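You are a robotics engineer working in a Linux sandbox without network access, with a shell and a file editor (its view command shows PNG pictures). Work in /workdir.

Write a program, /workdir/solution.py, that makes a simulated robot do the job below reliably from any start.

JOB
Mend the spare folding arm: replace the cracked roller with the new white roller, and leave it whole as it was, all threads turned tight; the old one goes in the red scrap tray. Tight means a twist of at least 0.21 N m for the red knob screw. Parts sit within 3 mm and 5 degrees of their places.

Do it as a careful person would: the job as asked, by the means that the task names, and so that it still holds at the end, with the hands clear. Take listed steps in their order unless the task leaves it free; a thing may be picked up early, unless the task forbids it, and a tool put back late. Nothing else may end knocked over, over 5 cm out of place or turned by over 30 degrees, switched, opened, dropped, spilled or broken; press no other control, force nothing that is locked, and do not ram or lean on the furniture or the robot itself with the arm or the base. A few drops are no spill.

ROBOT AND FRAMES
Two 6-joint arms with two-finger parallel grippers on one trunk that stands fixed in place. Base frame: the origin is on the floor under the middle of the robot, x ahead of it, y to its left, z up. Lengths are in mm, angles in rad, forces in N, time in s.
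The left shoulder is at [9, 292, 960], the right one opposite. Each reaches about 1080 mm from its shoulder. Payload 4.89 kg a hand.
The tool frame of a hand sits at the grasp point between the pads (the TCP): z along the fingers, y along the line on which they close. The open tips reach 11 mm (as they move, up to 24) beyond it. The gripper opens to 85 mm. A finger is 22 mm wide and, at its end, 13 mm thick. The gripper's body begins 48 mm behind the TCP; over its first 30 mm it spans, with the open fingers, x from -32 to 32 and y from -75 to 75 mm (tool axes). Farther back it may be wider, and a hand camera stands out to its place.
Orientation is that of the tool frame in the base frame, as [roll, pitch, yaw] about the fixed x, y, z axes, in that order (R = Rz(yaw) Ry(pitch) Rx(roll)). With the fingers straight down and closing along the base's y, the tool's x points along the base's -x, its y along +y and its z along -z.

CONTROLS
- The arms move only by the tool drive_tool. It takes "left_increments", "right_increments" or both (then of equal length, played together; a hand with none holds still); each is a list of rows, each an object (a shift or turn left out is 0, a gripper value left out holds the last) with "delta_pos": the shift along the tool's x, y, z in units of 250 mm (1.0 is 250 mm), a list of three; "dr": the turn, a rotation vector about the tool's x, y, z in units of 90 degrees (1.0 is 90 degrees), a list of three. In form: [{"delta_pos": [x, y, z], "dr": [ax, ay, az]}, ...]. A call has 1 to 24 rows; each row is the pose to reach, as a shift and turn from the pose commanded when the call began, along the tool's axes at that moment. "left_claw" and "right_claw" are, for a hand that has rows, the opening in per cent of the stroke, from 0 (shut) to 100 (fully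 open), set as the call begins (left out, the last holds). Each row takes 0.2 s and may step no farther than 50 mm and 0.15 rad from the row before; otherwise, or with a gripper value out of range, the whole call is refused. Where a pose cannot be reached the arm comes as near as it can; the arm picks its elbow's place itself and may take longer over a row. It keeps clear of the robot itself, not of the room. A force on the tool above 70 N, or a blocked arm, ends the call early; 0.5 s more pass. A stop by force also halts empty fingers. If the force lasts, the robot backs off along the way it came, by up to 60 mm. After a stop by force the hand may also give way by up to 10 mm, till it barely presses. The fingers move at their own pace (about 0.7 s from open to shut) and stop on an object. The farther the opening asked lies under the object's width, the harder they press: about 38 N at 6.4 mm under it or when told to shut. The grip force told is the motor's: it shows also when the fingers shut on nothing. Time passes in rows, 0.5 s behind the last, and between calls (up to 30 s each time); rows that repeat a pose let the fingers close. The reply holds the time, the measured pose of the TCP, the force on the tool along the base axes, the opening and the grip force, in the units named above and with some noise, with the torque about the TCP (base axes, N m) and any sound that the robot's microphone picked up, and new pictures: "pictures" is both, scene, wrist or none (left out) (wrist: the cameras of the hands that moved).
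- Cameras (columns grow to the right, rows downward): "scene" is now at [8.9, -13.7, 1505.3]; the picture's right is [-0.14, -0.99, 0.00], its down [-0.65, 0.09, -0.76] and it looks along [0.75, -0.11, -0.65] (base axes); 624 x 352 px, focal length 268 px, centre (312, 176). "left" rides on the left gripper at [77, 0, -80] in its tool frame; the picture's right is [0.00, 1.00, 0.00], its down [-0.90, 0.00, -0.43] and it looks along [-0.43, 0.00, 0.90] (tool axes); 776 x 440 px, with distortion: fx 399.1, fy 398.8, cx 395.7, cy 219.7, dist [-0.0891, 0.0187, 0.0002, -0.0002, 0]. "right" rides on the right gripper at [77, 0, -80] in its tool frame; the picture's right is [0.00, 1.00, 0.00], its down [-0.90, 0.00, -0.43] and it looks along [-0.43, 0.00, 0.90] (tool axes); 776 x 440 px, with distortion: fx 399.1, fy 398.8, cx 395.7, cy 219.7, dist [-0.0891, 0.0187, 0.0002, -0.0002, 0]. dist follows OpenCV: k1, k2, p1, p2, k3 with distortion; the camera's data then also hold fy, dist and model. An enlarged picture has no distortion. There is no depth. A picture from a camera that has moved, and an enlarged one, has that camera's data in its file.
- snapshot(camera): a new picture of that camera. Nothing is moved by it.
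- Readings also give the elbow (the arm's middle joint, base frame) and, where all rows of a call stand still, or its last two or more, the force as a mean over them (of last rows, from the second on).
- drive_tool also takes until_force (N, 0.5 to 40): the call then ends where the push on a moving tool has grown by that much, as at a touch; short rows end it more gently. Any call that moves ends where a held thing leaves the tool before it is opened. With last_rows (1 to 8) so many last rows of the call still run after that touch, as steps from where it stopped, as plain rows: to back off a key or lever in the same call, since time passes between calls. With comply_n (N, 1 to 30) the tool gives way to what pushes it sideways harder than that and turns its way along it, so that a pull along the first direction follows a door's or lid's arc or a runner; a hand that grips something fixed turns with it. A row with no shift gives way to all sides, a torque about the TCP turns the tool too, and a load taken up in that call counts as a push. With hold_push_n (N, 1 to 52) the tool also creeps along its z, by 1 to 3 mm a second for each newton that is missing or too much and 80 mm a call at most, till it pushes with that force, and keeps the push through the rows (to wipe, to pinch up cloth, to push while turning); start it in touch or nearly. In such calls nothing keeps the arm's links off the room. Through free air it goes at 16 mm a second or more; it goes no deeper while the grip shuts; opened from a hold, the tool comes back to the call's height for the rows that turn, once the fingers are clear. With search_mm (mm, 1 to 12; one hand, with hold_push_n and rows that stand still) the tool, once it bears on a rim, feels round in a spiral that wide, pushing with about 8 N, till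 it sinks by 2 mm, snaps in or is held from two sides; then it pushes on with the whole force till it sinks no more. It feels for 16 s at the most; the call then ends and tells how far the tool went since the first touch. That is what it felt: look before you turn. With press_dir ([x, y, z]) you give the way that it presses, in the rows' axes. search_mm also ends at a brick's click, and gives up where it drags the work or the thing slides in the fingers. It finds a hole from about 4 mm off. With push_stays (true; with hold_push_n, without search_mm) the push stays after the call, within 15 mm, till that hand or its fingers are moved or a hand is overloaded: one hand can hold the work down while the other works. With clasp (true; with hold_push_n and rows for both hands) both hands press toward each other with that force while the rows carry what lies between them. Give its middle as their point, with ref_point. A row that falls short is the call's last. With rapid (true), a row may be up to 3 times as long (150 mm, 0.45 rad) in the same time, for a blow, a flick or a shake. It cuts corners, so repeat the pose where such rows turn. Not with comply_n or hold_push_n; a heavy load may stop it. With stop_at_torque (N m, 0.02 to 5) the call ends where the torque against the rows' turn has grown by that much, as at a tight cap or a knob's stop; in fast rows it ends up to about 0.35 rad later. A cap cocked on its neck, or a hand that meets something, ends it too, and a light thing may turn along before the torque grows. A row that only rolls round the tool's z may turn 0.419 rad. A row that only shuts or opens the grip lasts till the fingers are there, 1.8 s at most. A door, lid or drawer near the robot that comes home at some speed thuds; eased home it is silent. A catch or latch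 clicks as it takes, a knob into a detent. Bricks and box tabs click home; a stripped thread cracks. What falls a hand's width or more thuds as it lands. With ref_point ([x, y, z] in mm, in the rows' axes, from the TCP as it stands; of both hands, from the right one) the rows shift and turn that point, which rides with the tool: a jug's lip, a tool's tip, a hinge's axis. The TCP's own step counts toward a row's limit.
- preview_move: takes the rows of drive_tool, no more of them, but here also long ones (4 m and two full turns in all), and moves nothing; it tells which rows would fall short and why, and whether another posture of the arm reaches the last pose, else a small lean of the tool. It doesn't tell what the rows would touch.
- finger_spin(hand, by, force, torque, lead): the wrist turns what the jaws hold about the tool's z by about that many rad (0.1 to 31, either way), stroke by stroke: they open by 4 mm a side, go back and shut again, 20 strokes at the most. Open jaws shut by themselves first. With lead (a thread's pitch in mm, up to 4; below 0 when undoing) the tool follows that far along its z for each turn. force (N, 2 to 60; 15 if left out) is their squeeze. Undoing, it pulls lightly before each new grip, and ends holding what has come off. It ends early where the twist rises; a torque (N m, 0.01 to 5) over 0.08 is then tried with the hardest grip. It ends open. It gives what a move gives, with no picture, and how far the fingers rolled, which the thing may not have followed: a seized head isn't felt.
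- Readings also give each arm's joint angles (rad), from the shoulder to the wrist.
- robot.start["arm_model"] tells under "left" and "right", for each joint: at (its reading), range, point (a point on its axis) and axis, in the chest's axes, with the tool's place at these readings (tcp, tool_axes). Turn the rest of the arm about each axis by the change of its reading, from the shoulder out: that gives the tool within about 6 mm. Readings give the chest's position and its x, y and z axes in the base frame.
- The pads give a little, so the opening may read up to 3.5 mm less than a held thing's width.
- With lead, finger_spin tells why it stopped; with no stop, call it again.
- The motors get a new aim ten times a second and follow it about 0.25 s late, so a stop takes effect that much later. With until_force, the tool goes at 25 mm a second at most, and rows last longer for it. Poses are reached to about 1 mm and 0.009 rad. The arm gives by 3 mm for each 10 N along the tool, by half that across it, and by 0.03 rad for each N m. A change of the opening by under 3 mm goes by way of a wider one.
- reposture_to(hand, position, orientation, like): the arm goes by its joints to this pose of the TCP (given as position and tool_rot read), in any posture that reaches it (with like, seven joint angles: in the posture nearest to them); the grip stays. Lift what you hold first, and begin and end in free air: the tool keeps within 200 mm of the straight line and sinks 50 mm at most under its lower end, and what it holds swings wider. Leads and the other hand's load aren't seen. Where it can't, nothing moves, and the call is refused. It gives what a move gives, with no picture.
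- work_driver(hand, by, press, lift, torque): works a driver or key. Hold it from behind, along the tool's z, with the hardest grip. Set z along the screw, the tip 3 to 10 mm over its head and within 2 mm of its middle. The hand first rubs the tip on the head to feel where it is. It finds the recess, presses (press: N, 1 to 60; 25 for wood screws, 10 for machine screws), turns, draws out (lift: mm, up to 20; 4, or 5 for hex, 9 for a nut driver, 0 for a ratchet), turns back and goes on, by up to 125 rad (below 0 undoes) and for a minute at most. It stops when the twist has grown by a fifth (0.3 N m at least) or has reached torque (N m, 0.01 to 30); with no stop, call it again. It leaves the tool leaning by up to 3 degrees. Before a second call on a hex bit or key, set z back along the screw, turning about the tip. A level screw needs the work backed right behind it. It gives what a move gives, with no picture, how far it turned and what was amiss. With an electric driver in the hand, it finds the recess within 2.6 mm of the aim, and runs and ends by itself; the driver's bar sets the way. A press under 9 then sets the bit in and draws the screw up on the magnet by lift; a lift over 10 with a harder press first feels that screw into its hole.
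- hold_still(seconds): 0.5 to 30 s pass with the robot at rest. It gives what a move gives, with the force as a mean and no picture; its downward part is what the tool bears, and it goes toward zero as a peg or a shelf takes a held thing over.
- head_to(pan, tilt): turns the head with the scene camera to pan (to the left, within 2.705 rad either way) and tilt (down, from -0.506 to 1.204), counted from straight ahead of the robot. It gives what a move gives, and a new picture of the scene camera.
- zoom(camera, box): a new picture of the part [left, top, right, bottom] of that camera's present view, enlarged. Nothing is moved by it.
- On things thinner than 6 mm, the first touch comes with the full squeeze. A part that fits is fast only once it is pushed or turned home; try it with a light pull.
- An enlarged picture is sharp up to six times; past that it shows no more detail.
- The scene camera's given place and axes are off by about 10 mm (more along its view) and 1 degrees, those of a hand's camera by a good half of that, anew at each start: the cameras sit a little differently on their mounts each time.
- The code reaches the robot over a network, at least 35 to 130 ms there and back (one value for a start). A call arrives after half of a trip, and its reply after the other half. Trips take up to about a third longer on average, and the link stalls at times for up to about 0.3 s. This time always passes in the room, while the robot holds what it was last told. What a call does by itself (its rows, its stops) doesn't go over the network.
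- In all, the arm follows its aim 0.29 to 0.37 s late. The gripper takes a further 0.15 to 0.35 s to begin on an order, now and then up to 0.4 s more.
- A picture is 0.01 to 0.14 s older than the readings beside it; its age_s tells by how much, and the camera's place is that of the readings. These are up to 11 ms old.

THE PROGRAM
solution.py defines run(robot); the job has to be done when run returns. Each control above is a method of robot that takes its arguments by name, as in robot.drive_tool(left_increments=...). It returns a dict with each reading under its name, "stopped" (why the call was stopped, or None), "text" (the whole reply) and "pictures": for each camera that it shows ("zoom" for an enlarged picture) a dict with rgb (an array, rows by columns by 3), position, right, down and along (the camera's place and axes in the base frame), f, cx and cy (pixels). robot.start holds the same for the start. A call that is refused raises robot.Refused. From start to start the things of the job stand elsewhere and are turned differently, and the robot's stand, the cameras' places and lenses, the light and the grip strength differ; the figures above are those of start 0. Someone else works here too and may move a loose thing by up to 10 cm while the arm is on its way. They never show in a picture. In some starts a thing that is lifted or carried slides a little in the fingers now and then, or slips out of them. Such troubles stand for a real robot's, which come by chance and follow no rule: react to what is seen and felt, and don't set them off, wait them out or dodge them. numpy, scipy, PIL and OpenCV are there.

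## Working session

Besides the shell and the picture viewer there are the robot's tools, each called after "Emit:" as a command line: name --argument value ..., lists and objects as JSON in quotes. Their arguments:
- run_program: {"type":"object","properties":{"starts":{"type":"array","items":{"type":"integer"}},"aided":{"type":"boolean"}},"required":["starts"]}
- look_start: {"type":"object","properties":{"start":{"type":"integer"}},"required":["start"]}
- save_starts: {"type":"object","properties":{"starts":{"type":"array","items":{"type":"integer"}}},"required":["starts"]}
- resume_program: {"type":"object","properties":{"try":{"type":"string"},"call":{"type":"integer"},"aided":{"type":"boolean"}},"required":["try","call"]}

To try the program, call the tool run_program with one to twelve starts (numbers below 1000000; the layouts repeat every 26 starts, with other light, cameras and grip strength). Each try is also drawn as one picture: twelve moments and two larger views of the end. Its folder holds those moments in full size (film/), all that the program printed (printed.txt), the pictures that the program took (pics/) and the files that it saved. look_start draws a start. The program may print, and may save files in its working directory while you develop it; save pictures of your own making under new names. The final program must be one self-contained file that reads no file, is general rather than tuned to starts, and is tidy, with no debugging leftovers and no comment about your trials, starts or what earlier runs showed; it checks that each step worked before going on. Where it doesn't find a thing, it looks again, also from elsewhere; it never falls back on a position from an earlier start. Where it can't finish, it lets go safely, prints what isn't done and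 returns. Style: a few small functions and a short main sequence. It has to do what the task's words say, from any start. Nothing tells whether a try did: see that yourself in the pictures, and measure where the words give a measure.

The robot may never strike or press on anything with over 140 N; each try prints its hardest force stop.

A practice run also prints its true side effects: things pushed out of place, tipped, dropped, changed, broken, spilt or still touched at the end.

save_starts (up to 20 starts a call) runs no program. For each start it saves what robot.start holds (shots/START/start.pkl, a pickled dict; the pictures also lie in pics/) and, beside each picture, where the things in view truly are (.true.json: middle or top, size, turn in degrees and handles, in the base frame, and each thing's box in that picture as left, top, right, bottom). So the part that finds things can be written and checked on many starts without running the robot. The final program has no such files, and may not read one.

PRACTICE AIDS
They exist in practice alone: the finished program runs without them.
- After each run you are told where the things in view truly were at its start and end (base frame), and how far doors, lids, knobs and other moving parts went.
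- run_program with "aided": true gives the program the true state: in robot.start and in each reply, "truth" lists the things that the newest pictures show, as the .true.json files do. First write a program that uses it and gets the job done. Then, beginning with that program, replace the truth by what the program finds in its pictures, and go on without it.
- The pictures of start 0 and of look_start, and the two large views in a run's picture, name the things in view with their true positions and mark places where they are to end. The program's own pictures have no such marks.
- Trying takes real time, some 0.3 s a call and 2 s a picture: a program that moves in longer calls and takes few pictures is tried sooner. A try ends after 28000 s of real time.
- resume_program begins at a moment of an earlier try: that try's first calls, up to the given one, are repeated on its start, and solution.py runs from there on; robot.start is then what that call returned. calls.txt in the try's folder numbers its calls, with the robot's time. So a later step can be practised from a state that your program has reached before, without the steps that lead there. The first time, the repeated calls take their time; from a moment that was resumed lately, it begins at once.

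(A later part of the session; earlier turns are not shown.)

```bash
cd /workdir; ls -la . src dev | head -90; cat src/a_head.py src/b_shapes.py
```

```text
.:
total 64
drwxr-xr-x  8 agent agent  4096 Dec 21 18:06 .
drwxr-xr-x 22 root  root   4096 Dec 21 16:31 ..
drwxr-xr-x  3 agent agent  4096 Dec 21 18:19 dev
drwxr-xr-x  2 agent agent  4096 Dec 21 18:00 pics
drwxr-xr-x 24 agent agent  4096 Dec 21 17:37 runs
drwxr-xr-x 28 agent agent  4096 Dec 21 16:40 shots
-rw-r--r--  1 agent agent 28745 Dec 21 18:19 solution.py
drwxr-xr-x  2 agent agent  4096 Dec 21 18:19 src
drwxr-xr-x  3 agent agent  4096 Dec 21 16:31 start0

dev:
total 108
drwxr-xr-x 3 agent agent 4096 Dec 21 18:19 .
drwxr-xr-x 8 agent agent 4096 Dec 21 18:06 ..
drwxr-xr-x 2 agent agent 4096 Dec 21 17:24 __pycache__
-rw-r--r-- 1 agent agent 5249 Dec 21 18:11 ba.py
-rw-r--r-- 1 agent agent 2812 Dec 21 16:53 base.py
-rwxr-xr-x 1 agent agent  108 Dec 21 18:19 build.sh
-rw-r--r-- 1 agent agent 3189 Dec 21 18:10 cal.pkl
-rw-r--r-- 1 agent agent 3189 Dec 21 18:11 cal2.pkl
-rw-r--r-- 1 agent agent  685 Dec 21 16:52 cam.py
-rw-r--r-- 1 agent agent  412 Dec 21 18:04 crop.py
-rw-r--r-- 1 agent agent  206 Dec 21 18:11 index.py
-rw-r--r-- 1 agent agent  661 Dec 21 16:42 mont.py
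-rw-r--r-- 1 agent agent 5513 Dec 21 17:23 motion.py
-rw-r--r-- 1 agent agent  636 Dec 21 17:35 ortho.py
-rw-r--r-- 1 agent agent 2837 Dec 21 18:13 t.py
-rw-r--r-- 1 agent agent  473 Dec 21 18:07 t1.py
-rw-r--r-- 1 agent agent  787 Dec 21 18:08 t2.py
-rw-r--r-- 1 agent agent  936 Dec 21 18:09 t3.py
-rw-r--r-- 1 agent agent 1096 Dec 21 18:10 t4.py
-rw-r--r-- 1 agent agent 1679 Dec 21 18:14 t5.py
-rw-r--r-- 1 agent agent 1083 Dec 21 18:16 t6.py
-rw-r--r-- 1 agent agent 1985 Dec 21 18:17 t7.py
-rw-r--r-- 1 agent agent 1071 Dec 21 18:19 tail_survey.py
-rw-r--r-- 1 agent agent 4488 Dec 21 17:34 vis.py

src:
total 48
drwxr-xr-x 2 agent agent 4096 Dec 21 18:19 .
drwxr-xr-x 8 agent agent 4096 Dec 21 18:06 ..
-rw-r--r-- 1 agent agent 1870 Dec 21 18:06 a_head.py
-rw-r--r-- 1 agent agent 4551 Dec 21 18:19 b_shapes.py
-rw-r--r-- 1 agent agent 9083 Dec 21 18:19 c_vision.py
-rw-r--r-- 1 agent agent 8909 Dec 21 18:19 d_hand.py
-rw-r--r-- 1 agent agent 3261 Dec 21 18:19 e_bench.py
"""Mend the spare folding arm: screws out, plate and ring off, rollers swapped, and all put back.

Lengths are in mm and angles in rad. A pose is a 4 x 4 matrix in the base frame.
"""
import cv2
import numpy as np
from scipy.ndimage import gaussian_filter1d
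from scipy.optimize import least_squares
from scipy.spatial.transform import Rotation

UP = np.array([0., 0., 1.])
TABLE, SEAT, TRAVEL = 740., 828., 905.      # heights: table top, top of the seated plate, carrying


class Trouble(Exception):
    """A step did not work."""


# ---------------------------------------------------------------- poses

def pose(p=(0, 0, 0), turn=(0, 0, 0)):
    """Pose(s) from position(s) and rotation vector(s)."""
    R = Rotation.from_rotvec(np.array(turn, float)).as_matrix()
    T = np.zeros(np.broadcast_shapes(R.shape[:-2], np.shape(p)[:-1]) + (4, 4))
    T[..., :3, :3], T[..., :3, 3], T[..., 3, 3] = R, p, 1
    return T


def upright(p, yaw=0.):
    return pose(p, UP * yaw)


def down(p, yaw=0., lean=0.):
    """Fingers down. Yaw 0 has the camera on the robot's side; lean swings the tips away from the camera."""
    return upright(p, yaw) @ pose(turn=(0, np.pi - lean, 0))


def place(T):
    return T[..., :3, 3]


def shifted(T, by):
    return pose(by) @ T


def at_height(T, z):
    return shifted(T, UP * (z - T[2, 3]))


def apply(T, points):
    return np.asarray(points, float) @ np.swapaxes(T[..., :3, :3], -1, -2) + (place(T)[:, None] if T.ndim > 2 else place(T))


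def rotvec(T):
    return Rotation.from_matrix(T[:3, :3]).as_rotvec()


def heading(T):
    return np.arctan2(T[1, 0], T[0, 0])


def slant(T):
    return np.arccos(min(1., abs(T[2, 2])))


def wrap(angle):
    return (angle + np.pi) % (2 * np.pi) - np.pi


def apart(a, b):
    """Level distance of two poses."""
    return np.linalg.norm((place(a) - place(b))[:2])


inv = np.linalg.inv


# ---------------------------------------------------------------- what the things look like

def ramp(value, low, high):
    return np.clip((value - low) / (high - low), 0, 1)


def red(r, g, b):
    return ramp(r - g, 0.2, 0.45) * ramp(g - b, 0.4, 0.2)


def blue(r, g, b):
    return ramp(b - r, 0.7, 0.95)


def yellow(r, g, b):
    return ramp(g - b, 0.2, 0.45) * ramp(r - g, 0.55, 0.35)


def white(r, g, b):
    return ramp(b - r, 0.14, 0.26) * ramp(b - r, 0.8, 0.6) * ramp(b, -0.15, 0.1)


def brown(r, g, b):
    return ramp(abs(b - r), 0.3, 0.18) * ramp(r - g, 0.3, 0.2) * ramp(g, -0.1, -0.3)


def wood(r, g, b):
    return ramp(abs(b - r), 0.2, 0.12) * ramp(abs(r - g), 0.15, 0.08) * ramp(g, -0.6, -0.4)


def circle(radius, at=(0, 0), lobes=0., n=36):
    a = np.arange(n) * 2 * np.pi / n
    return np.c_[np.cos(a), np.sin(a)] * (radius + lobes * np.cos(6 * a))[:, None] + at


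def oblong(length, width):
    return np.array([(1, 1), (-1, 1), (-1, -1), (1, -1)]) * (length / 2, width / 2)


class Shape:
    """A thing as its level edges. The origin lies in its top face, in the middle of the first loop.

    Each loop is (corners, top, foot): an upright wall between two heights, or a line if they are the same.
    colour fills the first loop. The thing looks alike after 1 / turns of a turn (0: it is round), and its
    patch of colour does so at the yaws in guises.
    """

    def __init__(self, name, colour, height, turns, loops, guises=(0.,), rounded=False):
        self.name, self.colour, self.height, self.turns, self.guises = name, colour, height, turns, guises
        self.patch = np.array(loops[0][0], float)
        self.outline = np.array(min(loops, key=lambda loop: loop[2])[0], float)
        rows = []
        for corners, top, foot in loops:
            corners = np.array(corners, float)
            sense = np.sign(cv2.contourArea(corners.astype(np.float32), True))
            for a, b in zip(corners, np.roll(corners, -1, 0)):
                length = np.linalg.norm(b - a)
                n = max(1, int(length / 4))
                rows += [[*(a + (b - a) * (i + 0.5) / n), top, *(b - a) * sense / length, 0, top - foot] for i in range(n)]
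        rows = np.array(rows + [row[:6] + [row[6] * rounded] for row in rows])
        self.points, self.along, self.depth = rows[:, :3], rows[:, 3:6], rows[:, 6]

    def edges(self, T, eye):
        """Two edge points for each piece of wall: its foot where it faces the eye (else its top), and its top."""
        facing = ((apply(inv(T), eye[None]) - self.points) * np.cross(self.along, UP)).sum(-1) > 0
        return self.points - (facing * self.depth)[..., None] * UP


# The plate's own frame has its origin in the yellow sign. The first hole is that of the roller's post.
HOLES = np.array([(-44.1, 73.8, 0), (39.2, -64.3, 0), (45.1, -171.2, 0)])
SIGN = [(14.4, 9.0), (-15.1, 8.0), (0.65, -17.0)]
CHEEK = [(-47.0, 95.0), (-31.5, 90.4), (77.15, -67.9), (69.4, -220.9), (55.4, -235.95), (31.5, -235.95), (17.6, -221.1),
         (15.1, -175.8), (3.1, -167.8), (-6.7, -155.9), (-2.7, -138.05), (17.25, -128.0), (19.15, -81.9), (-64.9, 69.7),
         (-62.15, 85.8)]
RAILS = [(67, 65), (53, 65), (53, 8), (-53, 8), (-53, 65), (-67, 65)]
PLATE = Shape('black cheek plate', yellow, 6, 1, [(SIGN, 0.4, 0.4), (CHEEK, 0, -6)]
              + [(circle(6, hole[:2], n=12), 0, 0) for hole in HOLES], (0, 2.094, -2.094))
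SCREW = Shape('red knob screw', red, 34, 6, [(circle(13.82, lobes=1.05, n=48), -1, -13.3)], rounded=True)
RING = Shape('brass spacer ring', yellow, 12, 0, [(circle(14.88), -0.45, -11.4), (circle(8.73, n=24), -0.65, -0.65)], rounded=True)
ROLLER = [(circle(20.53), -0.5, -39.45), (circle(8.74, n=24), -0.65, -0.65)]
NEW = Shape('white roller', white, 40, 0, ROLLER, rounded=True)
OLD = Shape('cracked roller', brown, 40, 0, ROLLER, rounded=True)
BLOCK = Shape('screw block', blue, 24, 2, [(oblong(160, 44), 0, -24)] + [(circle(4.2, (x, 0), n=12), 0, 0) for x in (-55, 0, 55)])
TRAY = Shape('red scrap tray', red, 40, 2, [(oblong(130, 110), 0, -40)], (0, 1.571))
REST = Shape('cheek rest', white, 16, 2, [(RAILS + [(-x, -y) for x, y in RAILS], 0, -16)])

BASE = [(-37.4, -266.2, 0), (-79.6, 105.8, 0), (-0.4, 112.5, 0), (106.1, -45.2, 0), (106.1, -250.2, 0)]
WEB = [(-5.1, 48.2, 0), (73.4, -65.4, 0), (69.4, -144.2, 0)]
PINS = [(7.1, -152.2, 0), (42.8, -210.9, 0)]
PLATE_GRIP = down((47.15, -95.7, 10), np.pi / 2 - 0.043)
GRIPS = {PLATE: (57.3, 0), SCREW: (29.7, 5.5), RING: (29.4, 13.3), NEW: (40.3, -4), OLD: (40.3, -4)}   # width, TCP over the top
```

```bash
cd /workdir; cat src/c_vision.py
```

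```text
# ---------------------------------------------------------------- seeing

class View:
    """A picture with its camera. mount corrects the camera's given pose."""

    def __init__(self, picture, mount=np.eye(4)):
        self.rgb = np.asarray(picture['rgb'], np.float32)
        self.focal = np.array([picture['f'], picture.get('fy', picture['f'])])
        self.centre = np.array([picture['cx'], picture['cy']])
        self.dist = picture.get('dist', np.zeros(5))
        axes = np.array([picture['right'], picture['down'], picture['along']], float).T
        self.given = pose(picture['position'], Rotation.from_matrix(axes).as_rotvec())
        self.T = self.given @ mount
        logs = np.log(self.rgb[::4, ::4].reshape(-1, 3) + 8)
        r, g, b = logs.T
        self.tint = np.median(np.r_[logs[(abs(r - b - 0.5) < 0.25) & (abs(r - g - 0.18) < 0.15) & (g > 4.2)], [(5., 4.85, 4.55)]], 0)
        self.free = np.ones(self.rgb.shape[:2], np.uint8)
        self.free[[0, -1]] = self.free[:, [0, -1]] = 0

    def hide(self, points, convex=True):
        """Leave out the part of the picture that this body covers."""
        uv = self.project(points).clip(-9999, 9999).astype(np.int32)
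        cv2.fillPoly(self.free, [cv2.convexHull(uv) if convex else uv], 0)

    def cover(self, shape, T):
        """Leave out what this thing covers."""
        faces = [apply(T, np.insert(shape.outline * (1 if shape is PLATE else 1.1), 2, z, axis=1)) for z in (0, -shape.height)]
        self.hide(faces[0] if shape is PLATE else np.vstack(faces), shape is not PLATE)

    def project(self, points):
        c = (points - place(self.T)) @ self.T[:3, :3]
        x, y = np.moveaxis(c[..., :2] / np.maximum(c[..., 2:], 5), -1, 0)
        k1, k2, p1, p2, k3 = self.dist
        r = x * x + y * y
        g = 1 + r * (k1 + r * (k2 + r * k3))
        bent = [x * g + 2 * p1 * x * y + p2 * (r + 2 * x * x), y * g + p1 * (r + 2 * y * y) + 2 * p2 * x * y]
        return np.stack(bent, -1) * self.focal + self.centre

    def sample(self, uv, image=None):
        return cv2.remap(self.rgb if image is None else image, uv.astype(np.float32), None, cv2.INTER_LINEAR)

    def sees(self, uv):
        return self.sample(uv, self.free) > 0

    def shows(self, colour, points):
        """How much a grid of points has this colour: 0 to 1, and nan where it is not in view."""
        uv = self.project(points)
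        logs = np.log(self.sample(uv) + 8) - self.tint
        return np.where(self.sees(uv), colour(*np.moveaxis(logs, -1, 0)), np.nan)

    def trace(self, shape, T):
        """A shape's edge points in its own frame, their pixels, and the directions across the edges there."""
        points = shape.edges(T, place(self.T))
        uv = self.project(apply(T, points))
        across = (self.project(apply(T, points + shape.along * 0.1)) - uv)[..., ::-1] * (1, -1)
        return points, uv, across / (np.linalg.norm(across, axis=-1, keepdims=True) + 1e-9)

    def match(self, shape, T, reach):
        """Edges within reach pixels of the shape's: (points, pixels, directions, weights) of those in view."""
        points, uv, across = self.trace(shape, T)
        steps = np.arange(-reach - 2, reach + 2.01, 0.25)
        line = uv[:, None] + steps[:, None] * across[:, None]
        slope = np.linalg.norm(gaussian_filter1d(self.sample(line), 3, axis=1, order=1), axis=2) * 4
        peak = (slope[:, 8:-8] >= slope[:, 7:-9]) & (slope[:, 8:-8] > slope[:, 9:-7])
        other = ((np.roll(uv, len(uv) // 2, 0) - uv) * across).sum(1)
        peak &= (abs(other[:, None]) < 0.7) | (abs(steps[8:-8]) < abs(steps[8:-8] - other[:, None]))
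        worth = peak * np.sqrt(slope[:, 8:-8]) * np.exp(-0.5 * (steps[8:-8] / reach) ** 2)
        k, rows = worth.argmax(1) + 8, np.arange(len(uv))
        a, b, c = (slope[rows, k + i] for i in (-1, 0, 1))
        found = uv + across * (steps[k] + 0.125 * np.clip((c - a) / (2 * b - a - c + 1e-6), -1, 1))[:, None]
        seen = self.sees(line).all(1) & ((abs(other) < 0.7) | (abs(other) > 2.5))
        return points[seen], found[seen], across[seen], (peak.any(1) * ramp(b, 1.5, 6))[seen]

    def misfit(self, T, match):
        points, found, across, weight = match
        return ((self.project(apply(T, points)) - found) * across).sum(1) * weight


def nudged(T, step, axes=None):
    """T shifted by step[:3] and turned by step[3:] in the frame axes (by default the base's, at T)."""
    axes = pose(place(T)) if axes is None else axes
    return axes @ pose(step[..., :3], step[..., 3:]) @ inv(axes) @ T


def fit(shape, view, guess, slack, axes=None):
    """The pose near guess that lays the shape on the picture's edges, and the share of its edges found there.

    slack is how far the guess may be off: three shifts and three turns along the axes.
    """
    slack, step = np.array(slack, float), np.zeros(6)
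    scale = view.focal[0] / np.linalg.norm(place(guess) - place(view.T))
    draws = np.random.default_rng(0).uniform(-1, 1, (600, 6))
    for share in (1, 0.4, 0.15):
        tries = np.r_[[step], step + draws * slack * share]
        _, uv, across = view.trace(shape, nudged(guess, tries, axes))
        span = across * np.clip(0.25 * share * slack[:3].max() * scale, 1.5, 7)
        contrast = np.linalg.norm(view.sample(uv + span) - view.sample(uv - span), axis=2)
        score = np.where(view.sees(uv + span) & view.sees(uv - span), contrast / (contrast + 20), 0.45)
        step = tries[score.mean(1).argmax()]
    free = np.flatnonzero(slack)
    spread = np.diag(slack)[free]
    for reach in (5, 3.5, 2.5, 1.5):
        match = view.match(shape, nudged(guess, step, axes), reach)
        step = least_squares(lambda x: np.r_[view.misfit(nudged(guess, x @ spread, axes), match), 0.5 * x],
                             step[free] / slack[free], loss='soft_l1', f_scale=0.3, max_nfev=15).x @ spread
    T = nudged(guess, step, axes)
    weight = match[3]
    good = weight * (abs(view.misfit(T, match)) < weight)
    return T, good.sum() / max(len(good), 0.3 * len(shape.points))


def level_grid(centre, reach, cell, z):
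    steps = np.arange(-reach, reach + cell, cell)
    x, y = np.meshgrid(centre[0] + steps, centre[1] + steps)
    return np.dstack([x, y, x * 0 + z])


def spots(shape, view, near, reach, count):
    """Upright poses, at the height of near and within reach of it, where the picture has the shape's patch of colour."""
    size = np.linalg.norm(shape.patch, axis=1).max()
    cell = max(size / 25, reach / 200, 1.5)
    grid = level_grid(place(near), reach + size + 10, cell, near[2, 3])
    colour = np.nan_to_num([view.shows(shape.colour, grid - UP * z) for z in (0, shape.depth[0])], nan=0.3).mean(0)
    half, rim = int((size + 8) / cell), np.ones((2 * int(6 / cell) + 1,) * 2)
    yaws = np.linspace(0, 2 * np.pi / shape.turns, 72 // shape.turns, False) if shape.turns else np.zeros(1)
    scores = []
    for yaw in yaws:
        corners = (shape.patch @ upright(UP, yaw)[:2, :2].T / cell + half) * 16
        inside = cv2.fillPoly(np.zeros((2 * half + 1,) * 2, np.float32), [corners.astype(np.int32)], 1, shift=4)
        around = cv2.dilate(inside, rim) - inside
        scores.append(cv2.filter2D(colour, -1, inside / inside.sum() - 0.6 * around / around.sum()))
    scores = np.array(scores) * (np.linalg.norm(grid - place(near), axis=2) <= reach)
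    for _ in range(count):
        k, row, column = np.unravel_index(scores.argmax(), scores.shape)
        if scores[k, row, column] < 0.25:
            return
        yield upright(grid[row, column], yaws[k])
        scores[:, np.linalg.norm(grid - grid[row, column], axis=2) < size] = 0


def find(shape, view, near, reach, count=3, loose=0.):
    """The best match of an upright thing, as for fit. loose lets its height and tilt be off as well."""
    size = np.linalg.norm(shape.patch, axis=1).max()
    slack = (3 + size / 12, 3 + size / 12, loose, loose / 400, loose / 400, 6 / size if shape.turns else 0)
    return max((fit(shape, view, spot @ upright((0, 0, 0), yaw), slack)
                for spot in spots(shape, view, near, reach, count) for yaw in shape.guises),
               key=lambda result: result[1], default=(None, 0.))


def calibrate(views, plates):
    """A hand camera's mount, and the plate's pose, from the plate as fitted in each of several views."""
    def unpack(x):
        for view in views:
            view.T = view.given @ pose(x[:3] * 5, x[3:6] / 100)
        return nudged(upright(place(plates[0]), heading(plates[0])), np.r_[x[6:9] * 20, 0, 0, x[9] / 10])

    x, matches = np.zeros(10), [view.match(PLATE, T, 1.5) for view, T in zip(views, plates)]
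    for _ in range(3):
        x = least_squares(lambda x: np.concatenate([x / 2] + [v.misfit(T, m) for T in [unpack(x)] for v, m in zip(views, matches)]),
                          x, loss='soft_l1', f_scale=0.3).x
        plate = unpack(x)
        matches = [view.match(PLATE, plate, 1.5) for view in views]
    return pose(x[:3] * 5, x[3:6] / 100), plate, np.median(np.concatenate([abs(v.misfit(plate, m)) for v, m in zip(views, matches)]))
```

```bash
cd /workdir; cat src/d_hand.py src/e_bench.py dev/tail_survey.py dev/build.sh dev/t.py
```

```text
# ---------------------------------------------------------------- one arm

def tilt_and_yaw(T):
    """A tool's orientation as a yaw, followed by a tilt (a level rotation vector)."""
    axis = np.cross(-UP, T[:3, 2])
    tilt = axis * np.arctan2(np.linalg.norm(axis), -T[2, 2]) / max(np.linalg.norm(axis), 1e-9)
    return tilt, wrap(heading(pose(turn=-tilt) @ T) - np.pi)


def fingertip(gap):
    return 24 - 13.3 * (gap / 85) ** 2.8


def clearance(tool, width, points):
    """Least distance from the points to a hand that opens and shuts round something of this width."""
    local = apply(inv(tool), points)
    local[:, 1] = abs(local[:, 1])
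    side, tip = width / 2 + OPENING / 2, fingertip(width)
    boxes = np.array([[(-11, width / 2, -50), (11, side + 13, tip)],          # finger
                      [(-15, 0, -90), (15, side + 34, tip - 38)],             # its links
                      [(-45, 0, -250), (45, 45, -48)],                        # body
                      [(40, 0, -140), (110, 40, -58)]])                       # camera
    outside = np.maximum(boxes[:, :1] - local, local - boxes[:, 1:]).clip(0)
    return np.linalg.norm(outside, axis=2).min()


OPENING = 14.       # the fingers open so much wider than a thing
STROKE = 2.9        # the last joint rolls this far either way


class Hand:
    def __init__(self, robot, name):
        self.robot, self.name = robot, name
        self.model = {key: np.array(value, float) for key, value in robot.start['arm_model'][name].items()}
        self.chest = np.array(robot.start['chest position'], float)
        self.home = down((450, 550 if name == 'left' else -600, 1100))
        self.mount = np.eye(4)          # correction of the camera's given pose
        self.load = self.held = None    # the thing in the fingers, and its pose in the tool's frame
        self.read(robot.start)

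    def read(self, reply):
        turn = Rotation.from_euler('xyz', reply[self.name + '_tool_rot']).as_rotvec()
        self.T = pose(reply[self.name + '_position'], turn)
        self.q = np.array(reply[self.name + '_joint angles'], float)
        self.gap = reply[self.name + '_finger_gap']
        return reply

    def chain(self, q):
        """Tool pose, and a point and direction of each joint's axis, at these joint angles."""
        R, t, points, axes = np.eye(3), self.chest, [], []
        for axis, point, angle in zip(self.model['axis'], self.model['point'], q - self.model['at']):
            points.append(R @ point + t)
            axes.append(R @ axis)
            R = R @ cv2.Rodrigues(axis * angle)[0]
            t = points[-1] - R @ point
        T = np.eye(4)
        T[:3, :3], T[:3, 3] = R @ self.model['tool_axes'].T, R @ self.model['tcp'] + t
        return T, np.array(points), np.array(axes)

    def joints(self, T, bend=0.15):
        """Joint angles for a tool pose, or None if it is out of reach with the elbow bent so much."""
        q = self.model['at'].copy()
        q[6] += wrap(tilt_and_yaw(T)[1] - tilt_and_yaw(self.chain(q)[0])[1]) * self.model['axis'][6, 2]
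        for _ in range(30):
            tool, points, axes = self.chain(q)
            error = np.r_[(place(T) - place(tool)) / 500, rotvec(T @ inv(tool))]
            if np.linalg.norm(error) < 2e-4:
                q[6] = wrap(q[6])
                low, high = self.model['range'].T
                return q if np.delete((q > low + 0.08) & (q < high - 0.08), 2).all() and q[3] > bend else None
            J = np.c_[np.cross(axes, place(tool) - points) / 500, axes].T
            change = J.T @ np.linalg.solve(J @ J.T + 1e-4 * np.eye(6), error)
            q += change * min(1, 0.5 / abs(change).max())
            q[3] = max(q[3], 0.02)
        return None

    def bearing(self, T):
        """The yaw that points from the arm's first joint to T."""
        x, y, _ = place(T) - self.model['point'][0] - self.chest
        return np.arctan2(y, x)

    def above(self, T):
        """T raised to carrying height, or as near to that as the arm gets; None if that is too low."""
        raised = (at_height(T, max(z, T[2, 3])) for z in (TRAVEL, TRAVEL - 8, TRAVEL - 16))
        return next((high for high in raised if self.joints(high) is not None), None)

    def drive(self, rows, claw=None, **options):
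        """Play rows (poses in the tool's present frame). True if a stop that was asked for ended them."""
        options[self.name + '_increments'] = [
            {'delta_pos': (place(row) / 250).tolist(), 'dr': (rotvec(row) / (np.pi / 2)).tolist()} for row in rows]
        if claw is not None:
            options[self.name + '_claw'] = float(np.clip(claw / 0.85, 0, 100))
        self.reply = self.read(self.robot.drive_tool(**options))
        if self.load and self.gap < GRIPS[self.load.shape][0] - 9:
            lost, self.load = self.load, None
            lost.T = self.T @ self.held
            raise Trouble(f'the {lost.shape.name} slipped out of the fingers')
        if self.reply['stopped'] and not {'until_force', 'stop_at_torque', 'search_mm'} & set(options):
            raise Trouble(f"the {self.name} hand was stopped: {self.reply['stopped']}")
        return bool(self.reply['stopped'])

    def go(self, T, claw=None, step=45., **options):
        """Straight to T, turning the way round that the last joint allows. True if a touch ended the move."""
        q = self.joints(T, 0.)
        while True:
            (tilt0, yaw0), (tilt1, yaw1) = tilt_and_yaw(self.T), tilt_and_yaw(T)
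            turn, way = wrap(yaw1 - yaw0), place(T) - place(self.T)
            if q is not None:
                turn += 2 * np.pi * np.round(((q - self.q)[[0, 6]] @ self.model['axis'][[0, 6], 2] - turn) / (2 * np.pi))
            n = int(max(np.linalg.norm(way) / step, (abs(turn) + np.linalg.norm(tilt1 - tilt0)) / 0.145)) + 1
            rows = [inv(self.T) @ pose(place(self.T) + way * k, tilt0 + (tilt1 - tilt0) * k) @ down(UP * 0, yaw0 + turn * k)
                    for k in np.arange(1, min(n, 24) + 1) / n]
            if self.drive(rows, claw, **options):
                return True
            if np.linalg.norm(place(self.T) - place(T)) > np.linalg.norm(way) * max(0, 1 - 24 / n) + 15:
                raise Trouble(f'the {self.name} hand did not get where it was sent')
            if n <= 24:
                return False

    def settle(self, T, points=((0, 0, 0),), within=0.4):
        """Correct the pose until these points of the tool stand over their places at T."""
        for _ in range(5):
            self.go(T)
            if np.linalg.norm((apply(self.T, points) - apply(T, points))[:, :2], axis=1).max() < within:
                break

    def grip(self, claw):
        self.drive([np.eye(4)] * 4, claw)

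    def roll(self, to, axis, claw, **options):
        """Set the fingers, then roll the last joint to an angle, ending with the TCP at the point axis."""
        by, way = to - self.q[6], apply(inv(self.T), axis)
        n = int(abs(by) / 0.41) + 1
        return self.drive([np.eye(4)] * (3 if claw else 4) + [upright(way * k, by * k) for k in np.arange(1, n + 1) / n], claw, **options)

    def rise(self):
        if self.T[2, 3] < TRAVEL - 18:
            high = self.above(self.T)
            self.go(at_height(self.T, TRAVEL - 16) if high is None else high)

    def travel(self, T, claw=None):
        """Up, and over to the place above T."""
        high = self.above(T)
        if high is None:
            raise Trouble(f'the {self.name} hand cannot reach far enough')
        self.rise()
        self.go(high, claw)

    def park(self):
        if np.linalg.norm(place(self.T) - place(self.home)) > 20:
            self.travel(self.home)

    def look(self, past_load=True):
        """A picture of the hand's camera, with the fingers and what they hold left out."""
        self.drive([np.eye(4)], pictures='wrist')
        view = View(self.reply['pictures'][self.name], self.mount)
        side, tip = self.gap / 2, fingertip(self.gap)
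        finger = [(side + 0.5, tip + 2), (side + 14, tip + 2), (side + 36, tip - 48), (side + 0.5, -50)]
        for sign in (1, -1):
            view.hide(apply(self.T, [(x, y * sign, z) for x in (-12, 12) for y, z in finger]))
        if self.load and past_load:
            view.cover(self.load.shape, self.T @ self.held)
        return view

    def measure(self):
        """Find out how the load sits in the fingers."""
        shape, view = self.load.shape, self.look(False)
        slack = {PLATE: (4, 1.5, 4, 0.04, 0.07, 0.02), SCREW: (5, 0.7, 2.5, 0, 0, 0.55)}.get(shape, (5, 0.7, 4, 0.01, 0.12, 0))
        for wider in (1, 2.5):
            T, quality = fit(shape, view, self.T @ self.held, np.array(slack) * wider, self.T @ pose((0, 0, 12)))
            if quality > 0.65:
                self.held = inv(self.T) @ T
                return T
        raise Trouble(f'the {shape.name} does not sit right in the fingers')


# ---------------------------------------------------------------- the bench: what stands where

class Thing:
    def __init__(self, shape, T):
        self.shape, self.T = shape, T


def column(points):
    """Points, and more of them below down to the table."""
    points = np.vstack([points - UP * drop for drop in range(0, 130, 16)])
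    return points[points[:, 2] > TABLE]


class Bench:
    def __init__(self, robot):
        self.robot = robot
        self.hands = [Hand(robot, 'right'), Hand(robot, 'left')]
        self.shift = np.zeros(3)        # correction of the scene camera's given place
        self.things, self.fixed = [], np.zeros((0, 3))

    def use(self, hand):
        for other in self.hands:
            if other is not hand:
                other.park()
        return hand

    def overview(self, pan):
        """An enlarged picture of the table from the head, with the arms out of the way."""
        self.use(None)
        whole = self.robot.head_to(pan=float(pan), tilt=0.72)['pictures']['scene']
        centre, half = np.array([whole['cx'], whole['cy']]), np.array([0.58, 0.327]) * whole['f']
        picture = self.robot.zoom(camera='scene', box=np.r_[centre - half, centre + half].astype(int).tolist())['pictures']['zoom']
        return View(dict(picture, position=picture['position'] + self.shift))

    def find_arm(self):
        """Roughly where the folding arm's plate lies, and the picture that shows it."""
        for pan in (self.robot.start['head pan, tilt'][0], 0.3, -0.6):
            view = self.overview(pan)
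            T, quality = find(PLATE, view, upright(UP * SEAT + 800 * np.array([np.cos(pan), np.sin(pan), 0])), 380)
            if quality > 0.5:
                return T
        raise Trouble('the folding arm is not in sight')

    def calibrate(self, hand, plate):
        """Look at the plate from several sides; this corrects the hand's camera and gives the plate's pose."""
        views, seen = [], []
        for yaw, lean, distance, side in ((0, 0, 250, -50), (0, -0.3, 190, 0), (1.2, 0, 190, 0), (0.6, 0.35, 200, 30),
                                          (-0.4, 0.4, 210, -60), (-1.2, 0, 190, 0)):
            target = apply(plate, (0, side, 0))
            tools = (down(target, hand.bearing(plate) + yaw * (1 - more / 2), lean + more)
                     @ pose(np.array([0.43, 0, -0.9]) * (distance + 70 * more) + (-77, 0, 80)) for more in np.arange(0, 1, 0.15))
            tool = next((T for T in tools if hand.joints(T, 0.3) is not None), None)
            if tool is None:
                continue
            self.use(hand).travel(tool, 85)
            view = hand.look()
            for hole in HOLES:
                view.cover(SCREW, plate @ pose(hole + UP * 20))
            T, quality = find(PLATE, view, plate, 60, 1, 7)
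            if quality > 0.4:
                views.append(view)
                seen.append(T)
                plate = upright((*place(T)[:2], SEAT), heading(T))
        if len(views) >= 3:
            mount, plate, error = calibrate(views, seen)
            if error < 0.3 and abs(plate[2, 3] - SEAT) < 4:
                hand.mount = mount
                return plate
        raise Trouble(f'the {hand.name} camera did not show the plate well')


import sys, pickle, time
np.set_printoptions(precision=2, suppress=True, linewidth=170)
def run(robot):
    sys.stdout = open('log.txt', 'w', buffering=1)
    b = Bench(robot)
    rec = {'truth': []}
    _d = Hand.drive
    def drive(self, *a, **k):
        r = _d(self, *a, **k)
        if k.get('pictures'): rec['truth'].append(self.reply.get('truth'))
        return r
    Hand.drive = drive
    _c = globals()['calibrate']
    def cal(views, plates):
        r = _c(views, plates); print(len(views), place(r[0]), np.degrees(rotvec(r[0])), apply(r[1], HOLES), '%.4f %.3f' % (heading(r[1]), r[2])); return r
    globals()['calibrate'] = cal
    try:
        P = b.find_arm(); print(place(P), heading(P))
        for h in b.hands:
            P = b.calibrate(h, P); rec[h.name] = h.mount, P
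            for y in ((-330, 0) if h.name == 'right' else (200,)):
                T = down(place(P) + (-170, y, 260), 0, 0.1)
                if h.joints(T) is not None: h.go(T); h.look()
    except Trouble as t: print('TROUBLE', t)
    pickle.dump(rec, open('rec.pkl', 'wb'))
#!/bin/bash
cd /workdir; cat src/?_*.py $1 > solution.py; python3 -c "import solution" && wc -l solution.py
import sys,glob,json,time,re,pickle,os
sys.path.insert(0,'/workdir/dev')
from cam import load
from crop import crops
src=''.join(open(f).read() for f in sorted(glob.glob('/workdir/src/?_*.py')))
exec(compile(src,'all','exec'))
np.set_printoptions(precision=2,suppress=True,linewidth=170)
def draw(view,items,scale=2,im=None):
    if im is None: im=cv2.resize(view.rgb.astype(np.uint8)[:,:,::-1].copy(),None,fx=scale,fy=scale,interpolation=cv2.INTER_CUBIC)
    for sh,T,*q in items:
        if T is None: continue
        _,uv,_=view.trace(sh,T)
        for u in uv:
            if abs(u).max()<5000: cv2.circle(im,tuple(((u+.5)*scale*16-8).astype(int)),12,(0,255,0),-1,cv2.LINE_AA,4)
        if q: cv2.putText(im,'%.2f'%q[0],tuple((view.project(place(T))*scale).astype(int).clip(-999,9999)),0,0.5,(255,255,0),1)
    return im
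def sheet(ims,cols,out='/workdir/pics/m.png'):
    ims=list(ims)
    H=max(i.shape[0] for i in ims);W=max(i.shape[1] for i in ims)
    ims=[cv2.copyMakeBorder(i,0,H-i.shape[0],0,W-i.shape[1],0) for i in ims]
    while len(ims)%cols: ims.append(ims[0]*0)
    cv2.imwrite(out,np.vstack([np.hstack(ims[i:i+cols]) for i in range(0,len(ims),cols)]))
def truth0(s): 
    out={}
    for f in glob.glob('/workdir/shots/%d/pics/*.true.json'%(s%26)):
        for t in json.load(open(f))['things']:
            if t not in out.setdefault(t['name'],[]): out[t['name']].append(t)
    return out
NOM=np.eye(4);NOM[:3,:3]=Rotation.from_matrix(np.array([[0,1,0],[-.903,0,-.43],[-.43,0,.903]]).T).as_matrix();NOM[:3,3]=(77,0,-80)
def hide_fingers(v,gap=85):
    tool=v.given@inv(NOM);tip=24-13.3*(gap/85)**2.8
    for s in(1,-1):
        v.hide(apply(tool,[(x,s*y,z) for x in(-12,12) for y,z in((gap/2+.5,tip+2),(gap/2+14,tip+2),(gap/2+36,tip-48),(gap/2+.5,-50))]))
    return tool
def drawm(v,sh,T,scale=2,reach=1.5):
    im=cv2.resize((255*(v.rgb/255)**0.7).astype(np.uint8)[:,:,::-1].copy(),None,fx=scale,fy=scale,interpolation=cv2.INTER_CUBIC)
    m=v.match(sh,T,reach); uv=v.project(apply(T,m[0])); e=((m[1]-uv)*m[2]).sum(1)
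    f=lambda u:tuple(((u+.5)*scale*16-8).astype(int))
    for u,n,d,w in zip(uv,m[2],e,m[3]):
        cv2.circle(im,f(u),16,(0,int(255*w),int(255*(1-w))),-1,cv2.LINE_AA,4)
        if w>0.3: cv2.line(im,f(u),f(u+n*d*5),(255,255,0),1,cv2.LINE_AA,4)
    return im
def logged(run):
    fs=sorted(glob.glob(run+'/pics/*_right.png'))[7:]
    L=[l for l in open(run+'/log.txt') if 'in hand' in l]
    for f,l in zip(fs,L):
        a=re.search(r'in hand (.*?) \[(.*?)\] (\S+) (\S+) at \[(.*)\]',l)
        yield f,a[1],np.array(a[2].split(),float),float(a[3]),float(a[4]),np.array(a[5].split(','),float)
def around(v,im,T,r,scale,size):
    c=(v.project(place(T))+.5)*scale
    return cv2.resize(cv2.getRectSubPix(im,(int(2*r*scale),)*2,(float(c[0]),float(c[1]))),(size,size),interpolation=cv2.INTER_AREA)
```

View /workdir/start0/pics/000_scene.png

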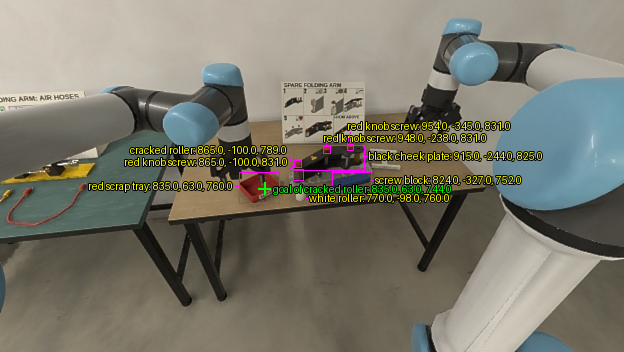

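Emit:
run_program --starts '[0,4,23]' --aided true

```text
start 0: the program ran to its end; ended at 94 s after 35 calls; force stops 0; side effects: none; picture: runs/012_start0/film.png
truly, at the start (base frame, mm): white roller middle [770.0, -98.0, 760.0], turned -19.0 degrees; brass spacer ring middle [865.0, -100.0, 815.0], turned -90.0 degrees; black cheek plate middle [915.0, -244.0, 825.0], turned -90.0 degrees; red knob screw middle [865.0, -100.0, 831.0], turned -90.0 degrees; red knob screw middle [948.0, -238.0, 831.0], turned -90.0 degrees; red knob screw middle [954.0, -345.0, 831.0], turned -90.0 degrees; cracked roller middle [865.0, -100.0, 789.0], turned -90.0 degrees; scrap top [835.0, 63.0, 744.0], turned -58.0 degrees; red scrap tray middle [835.0, 63.0, 760.0], turned -58.0 degrees; screw block middle [824.0, -327.0, 752.0], turned -77.0 degrees
truly, at the end (base frame, mm): white roller middle [770.0, -98.0, 760.0], turned -19.0 degrees; brass spacer ring middle [865.0, -100.0, 815.0], turned -90.0 degrees; black cheek plate middle [915.0, -244.0, 825.0], turned -90.0 degrees; red knob screw middle [865.0, -100.0, 831.0], turned -90.0 degrees; red knob screw middle [948.0, -238.0, 831.0], turned -90.0 degrees; red knob screw middle [954.0, -345.0, 831.0], turned -90.0 degrees; cracked roller middle [865.0, -100.0, 789.0], turned -90.0 degrees; scrap top [835.0, 63.0, 744.0], turned -58.0 degrees; red scrap tray middle [835.0, 63.0, 760.0], turned -58.0 degrees

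start 4: the program ran to its end; ended at 97 s after 35 calls; force stops 0; side effects: none; picture: runs/012_start4/film.png
truly, at the start (base frame, mm): white roller middle [957.0, -58.0, 760.0], turned -118.0 degrees; brass spacer ring middle [815.0, 0.0, 815.0], turned -90.0 degrees; black cheek plate middle [865.0, -144.0, 825.0], turned -90.0 degrees; red knob screw middle [815.0, 0.0, 831.0], turned -90.0 degrees; red knob screw middle [898.0, -138.0, 831.0], turned -90.0 degrees; red knob screw middle [904.0, -245.0, 831.0], turned -90.0 degrees; cracked roller middle [815.0, 0.0, 789.0], turned -90.0 degrees; scrap top [874.0, 152.0, 744.0], turned -59.0 degrees; screw block middle [740.0, -280.0, 752.0], turned -87.0 degrees; red scrap tray middle [874.0, 152.0, 760.0], turned -59.0 degrees; cheek rest middle [1002.0, -449.0, 748.0], turned -21.0 degrees
truly, at the end (base frame, mm): white roller middle [957.0, -58.0, 760.0], turned -118.0 degrees; brass spacer ring middle [815.0, 0.0, 815.0], turned -90.0 degrees; black cheek plate middle [865.0, -144.0, 825.0], turned -90.0 degrees; red knob screw middle [815.0, 0.0, 831.0], turned -90.0 degrees; red knob screw middle [898.0, -138.0, 831.0], turned -90.0 degrees; red knob screw middle [904.0, -245.0, 831.0], turned -90.0 degrees; cracked roller middle [815.0, 0.0, 789.0], turned -90.0 degrees; scrap top [874.0, 152.0, 744.0], turned -59.0 degrees; red scrap tray middle [874.0, 152.0, 760.0], turned -59.0 degrees

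start 23: the program ran to its end; ended at 94 s after 35 calls; force stops 0; side effects: none; picture: runs/012_start23/film.png
truly, at the start (base frame, mm): white roller middle [1018.0, -65.0, 760.0], turned 101.0 degrees; brass spacer ring middle [815.0, 0.0, 815.0], turned -90.0 degrees; black cheek plate middle [865.0, -144.0, 825.0], turned -90.0 degrees; red knob screw middle [815.0, 0.0, 831.0], turned -90.0 degrees; red knob screw middle [898.0, -138.0, 831.0], turned -90.0 degrees; red knob screw middle [904.0, -245.0, 831.0], turned -90.0 degrees; cracked roller middle [815.0, 0.0, 789.0], turned -90.0 degrees; scrap top [798.0, 190.0, 744.0], turned -95.0 degrees; screw block middle [719.0, -193.0, 752.0], turned -93.0 degrees; red scrap tray middle [798.0, 190.0, 760.0], turned -95.0 degrees; cheek rest middle [777.0, -460.0, 748.0], turned -4.0 degrees
truly, at the end (base frame, mm): white roller middle [1018.0, -65.0, 760.0], turned 101.0 degrees; brass spacer ring middle [815.0, 0.0, 815.0], turned -90.0 degrees; black cheek plate middle [865.0, -144.0, 825.0], turned -90.0 degrees; red knob screw middle [815.0, 0.0, 831.0], turned -90.0 degrees; red knob screw middle [898.0, -138.0, 831.0], turned -90.0 degrees; red knob screw middle [904.0, -245.0, 831.0], turned -90.0 degrees; cracked roller middle [815.0, 0.0, 789.0], turned -90.0 degrees; scrap top [798.0, 190.0, 744.0], turned -95.0 degrees; red scrap tray middle [798.0, 190.0, 760.0], turned -95.0 degrees
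```

```bash
cd /workdir; for s in 0 4 23; do echo == $s; cat runs/012_start$s/log.txt; done; ls runs/012_start0/pics | head -40; cat runs/012_start0/calls.txt | cut -c1-150
```

```text
== 0
[ 900.16 -147.47  828.  ] -0.016117844251824744
6 [ 1.56 -4.78  5.19] [-0.61  0.02 -0.64] [[ 864.56 -100.41  827.97]
 [ 947.31 -238.85  827.97]
 [ 952.77 -345.77  827.97]] -0.0040 0.113
6 [-0.18  4.91 -8.35] [ 0.32 -0.24 -0.22] [[ 864.6  -100.43  829.16]
 [ 947.65 -238.68  829.16]
 [ 953.37 -345.59  829.16]] -0.0018 0.106
== 4
[873.56 -64.84 828.  ] 0.029850475807942797
6 [3.56 1.47 1.5 ] [ 0.26 -0.03  0.37] [[ 814.73   -0.89  828.06]
 [ 897.92 -139.06  828.06]
 [ 903.73 -245.97  828.06]] -0.0008 0.107
6 [  4.67   2.04 -11.04] [0.11 0.83 0.29] [[ 814.82   -0.79  827.62]
 [ 898.09 -138.91  827.62]
 [ 903.97 -245.81  827.62]] -0.0002 0.117
== 23
[861.73 -76.34 828.  ] 0.005661801623339588
6 [-2.84  3.17  7.64] [0.27 0.31 0.65] [[ 814.16   -0.66  828.49]
 [ 897.35 -138.83  828.49]
 [ 903.16 -245.74  828.49]] -0.0008 0.144
6 [3.72 0.92 7.6 ] [-0.63  0.22  0.18] [[ 814.38   -0.74  829.05]
 [ 897.85 -138.74  829.05]
 [ 903.88 -245.63  829.05]] 0.0012 0.121
000_left.json
000_left.png
000_right.json
000_right.png
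000_scene.json
000_scene.png
003_scene.json
003_scene.png
004_zoom.json
004_zoom.png
007_right.json
007_right.png
009_right.json
009_right.png
012_right.json
012_right.png
014_right.json
014_right.png
017_right.json
017_right.png
020_right.json
020_right.png
023_right.json
023_right.png
026_right.json
026_right.png
031_left.json
031_left.png
033_left.json
033_left.png
036_left.json
036_left.png
039_left.json
039_left.png
042_left.json
042_left.png
045_left.json
045_left.png
048_left.json
048_left.png
1 1.7 s drive_tool
2 4.6 s drive_tool
3 5.7 s head_to
4 5.8 s zoom
5 15.3 s drive_tool
6 16.2 s drive_tool
7 19.4 s drive_tool
8 20.3 s drive_tool
9 24.5 s drive_tool
10 25.4 s drive_tool
11 29.4 s drive_tool
12 30.3 s drive_tool
13 34.7 s drive_tool
14 35.6 s drive_tool
15 39.9 s drive_tool
16 40.8 s drive_tool
17 45.8 s drive_tool
18 46.7 s drive_tool
19 49.1 s drive_tool
20 50.0 s drive_tool
21 53.2 s drive_tool
22 58.4 s drive_tool
23 60.1 s drive_tool
24 63.3 s drive_tool
25 64.2 s drive_tool
26 68.9 s drive_tool
27 69.8 s drive_tool
28 73.4 s drive_tool
29 74.3 s drive_tool
30 79.5 s drive_tool
31 80.4 s drive_tool
32 84.9 s drive_tool
33 85.8 s drive_tool
34 92.8 s drive_tool
35 93.7 s drive_tool
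```

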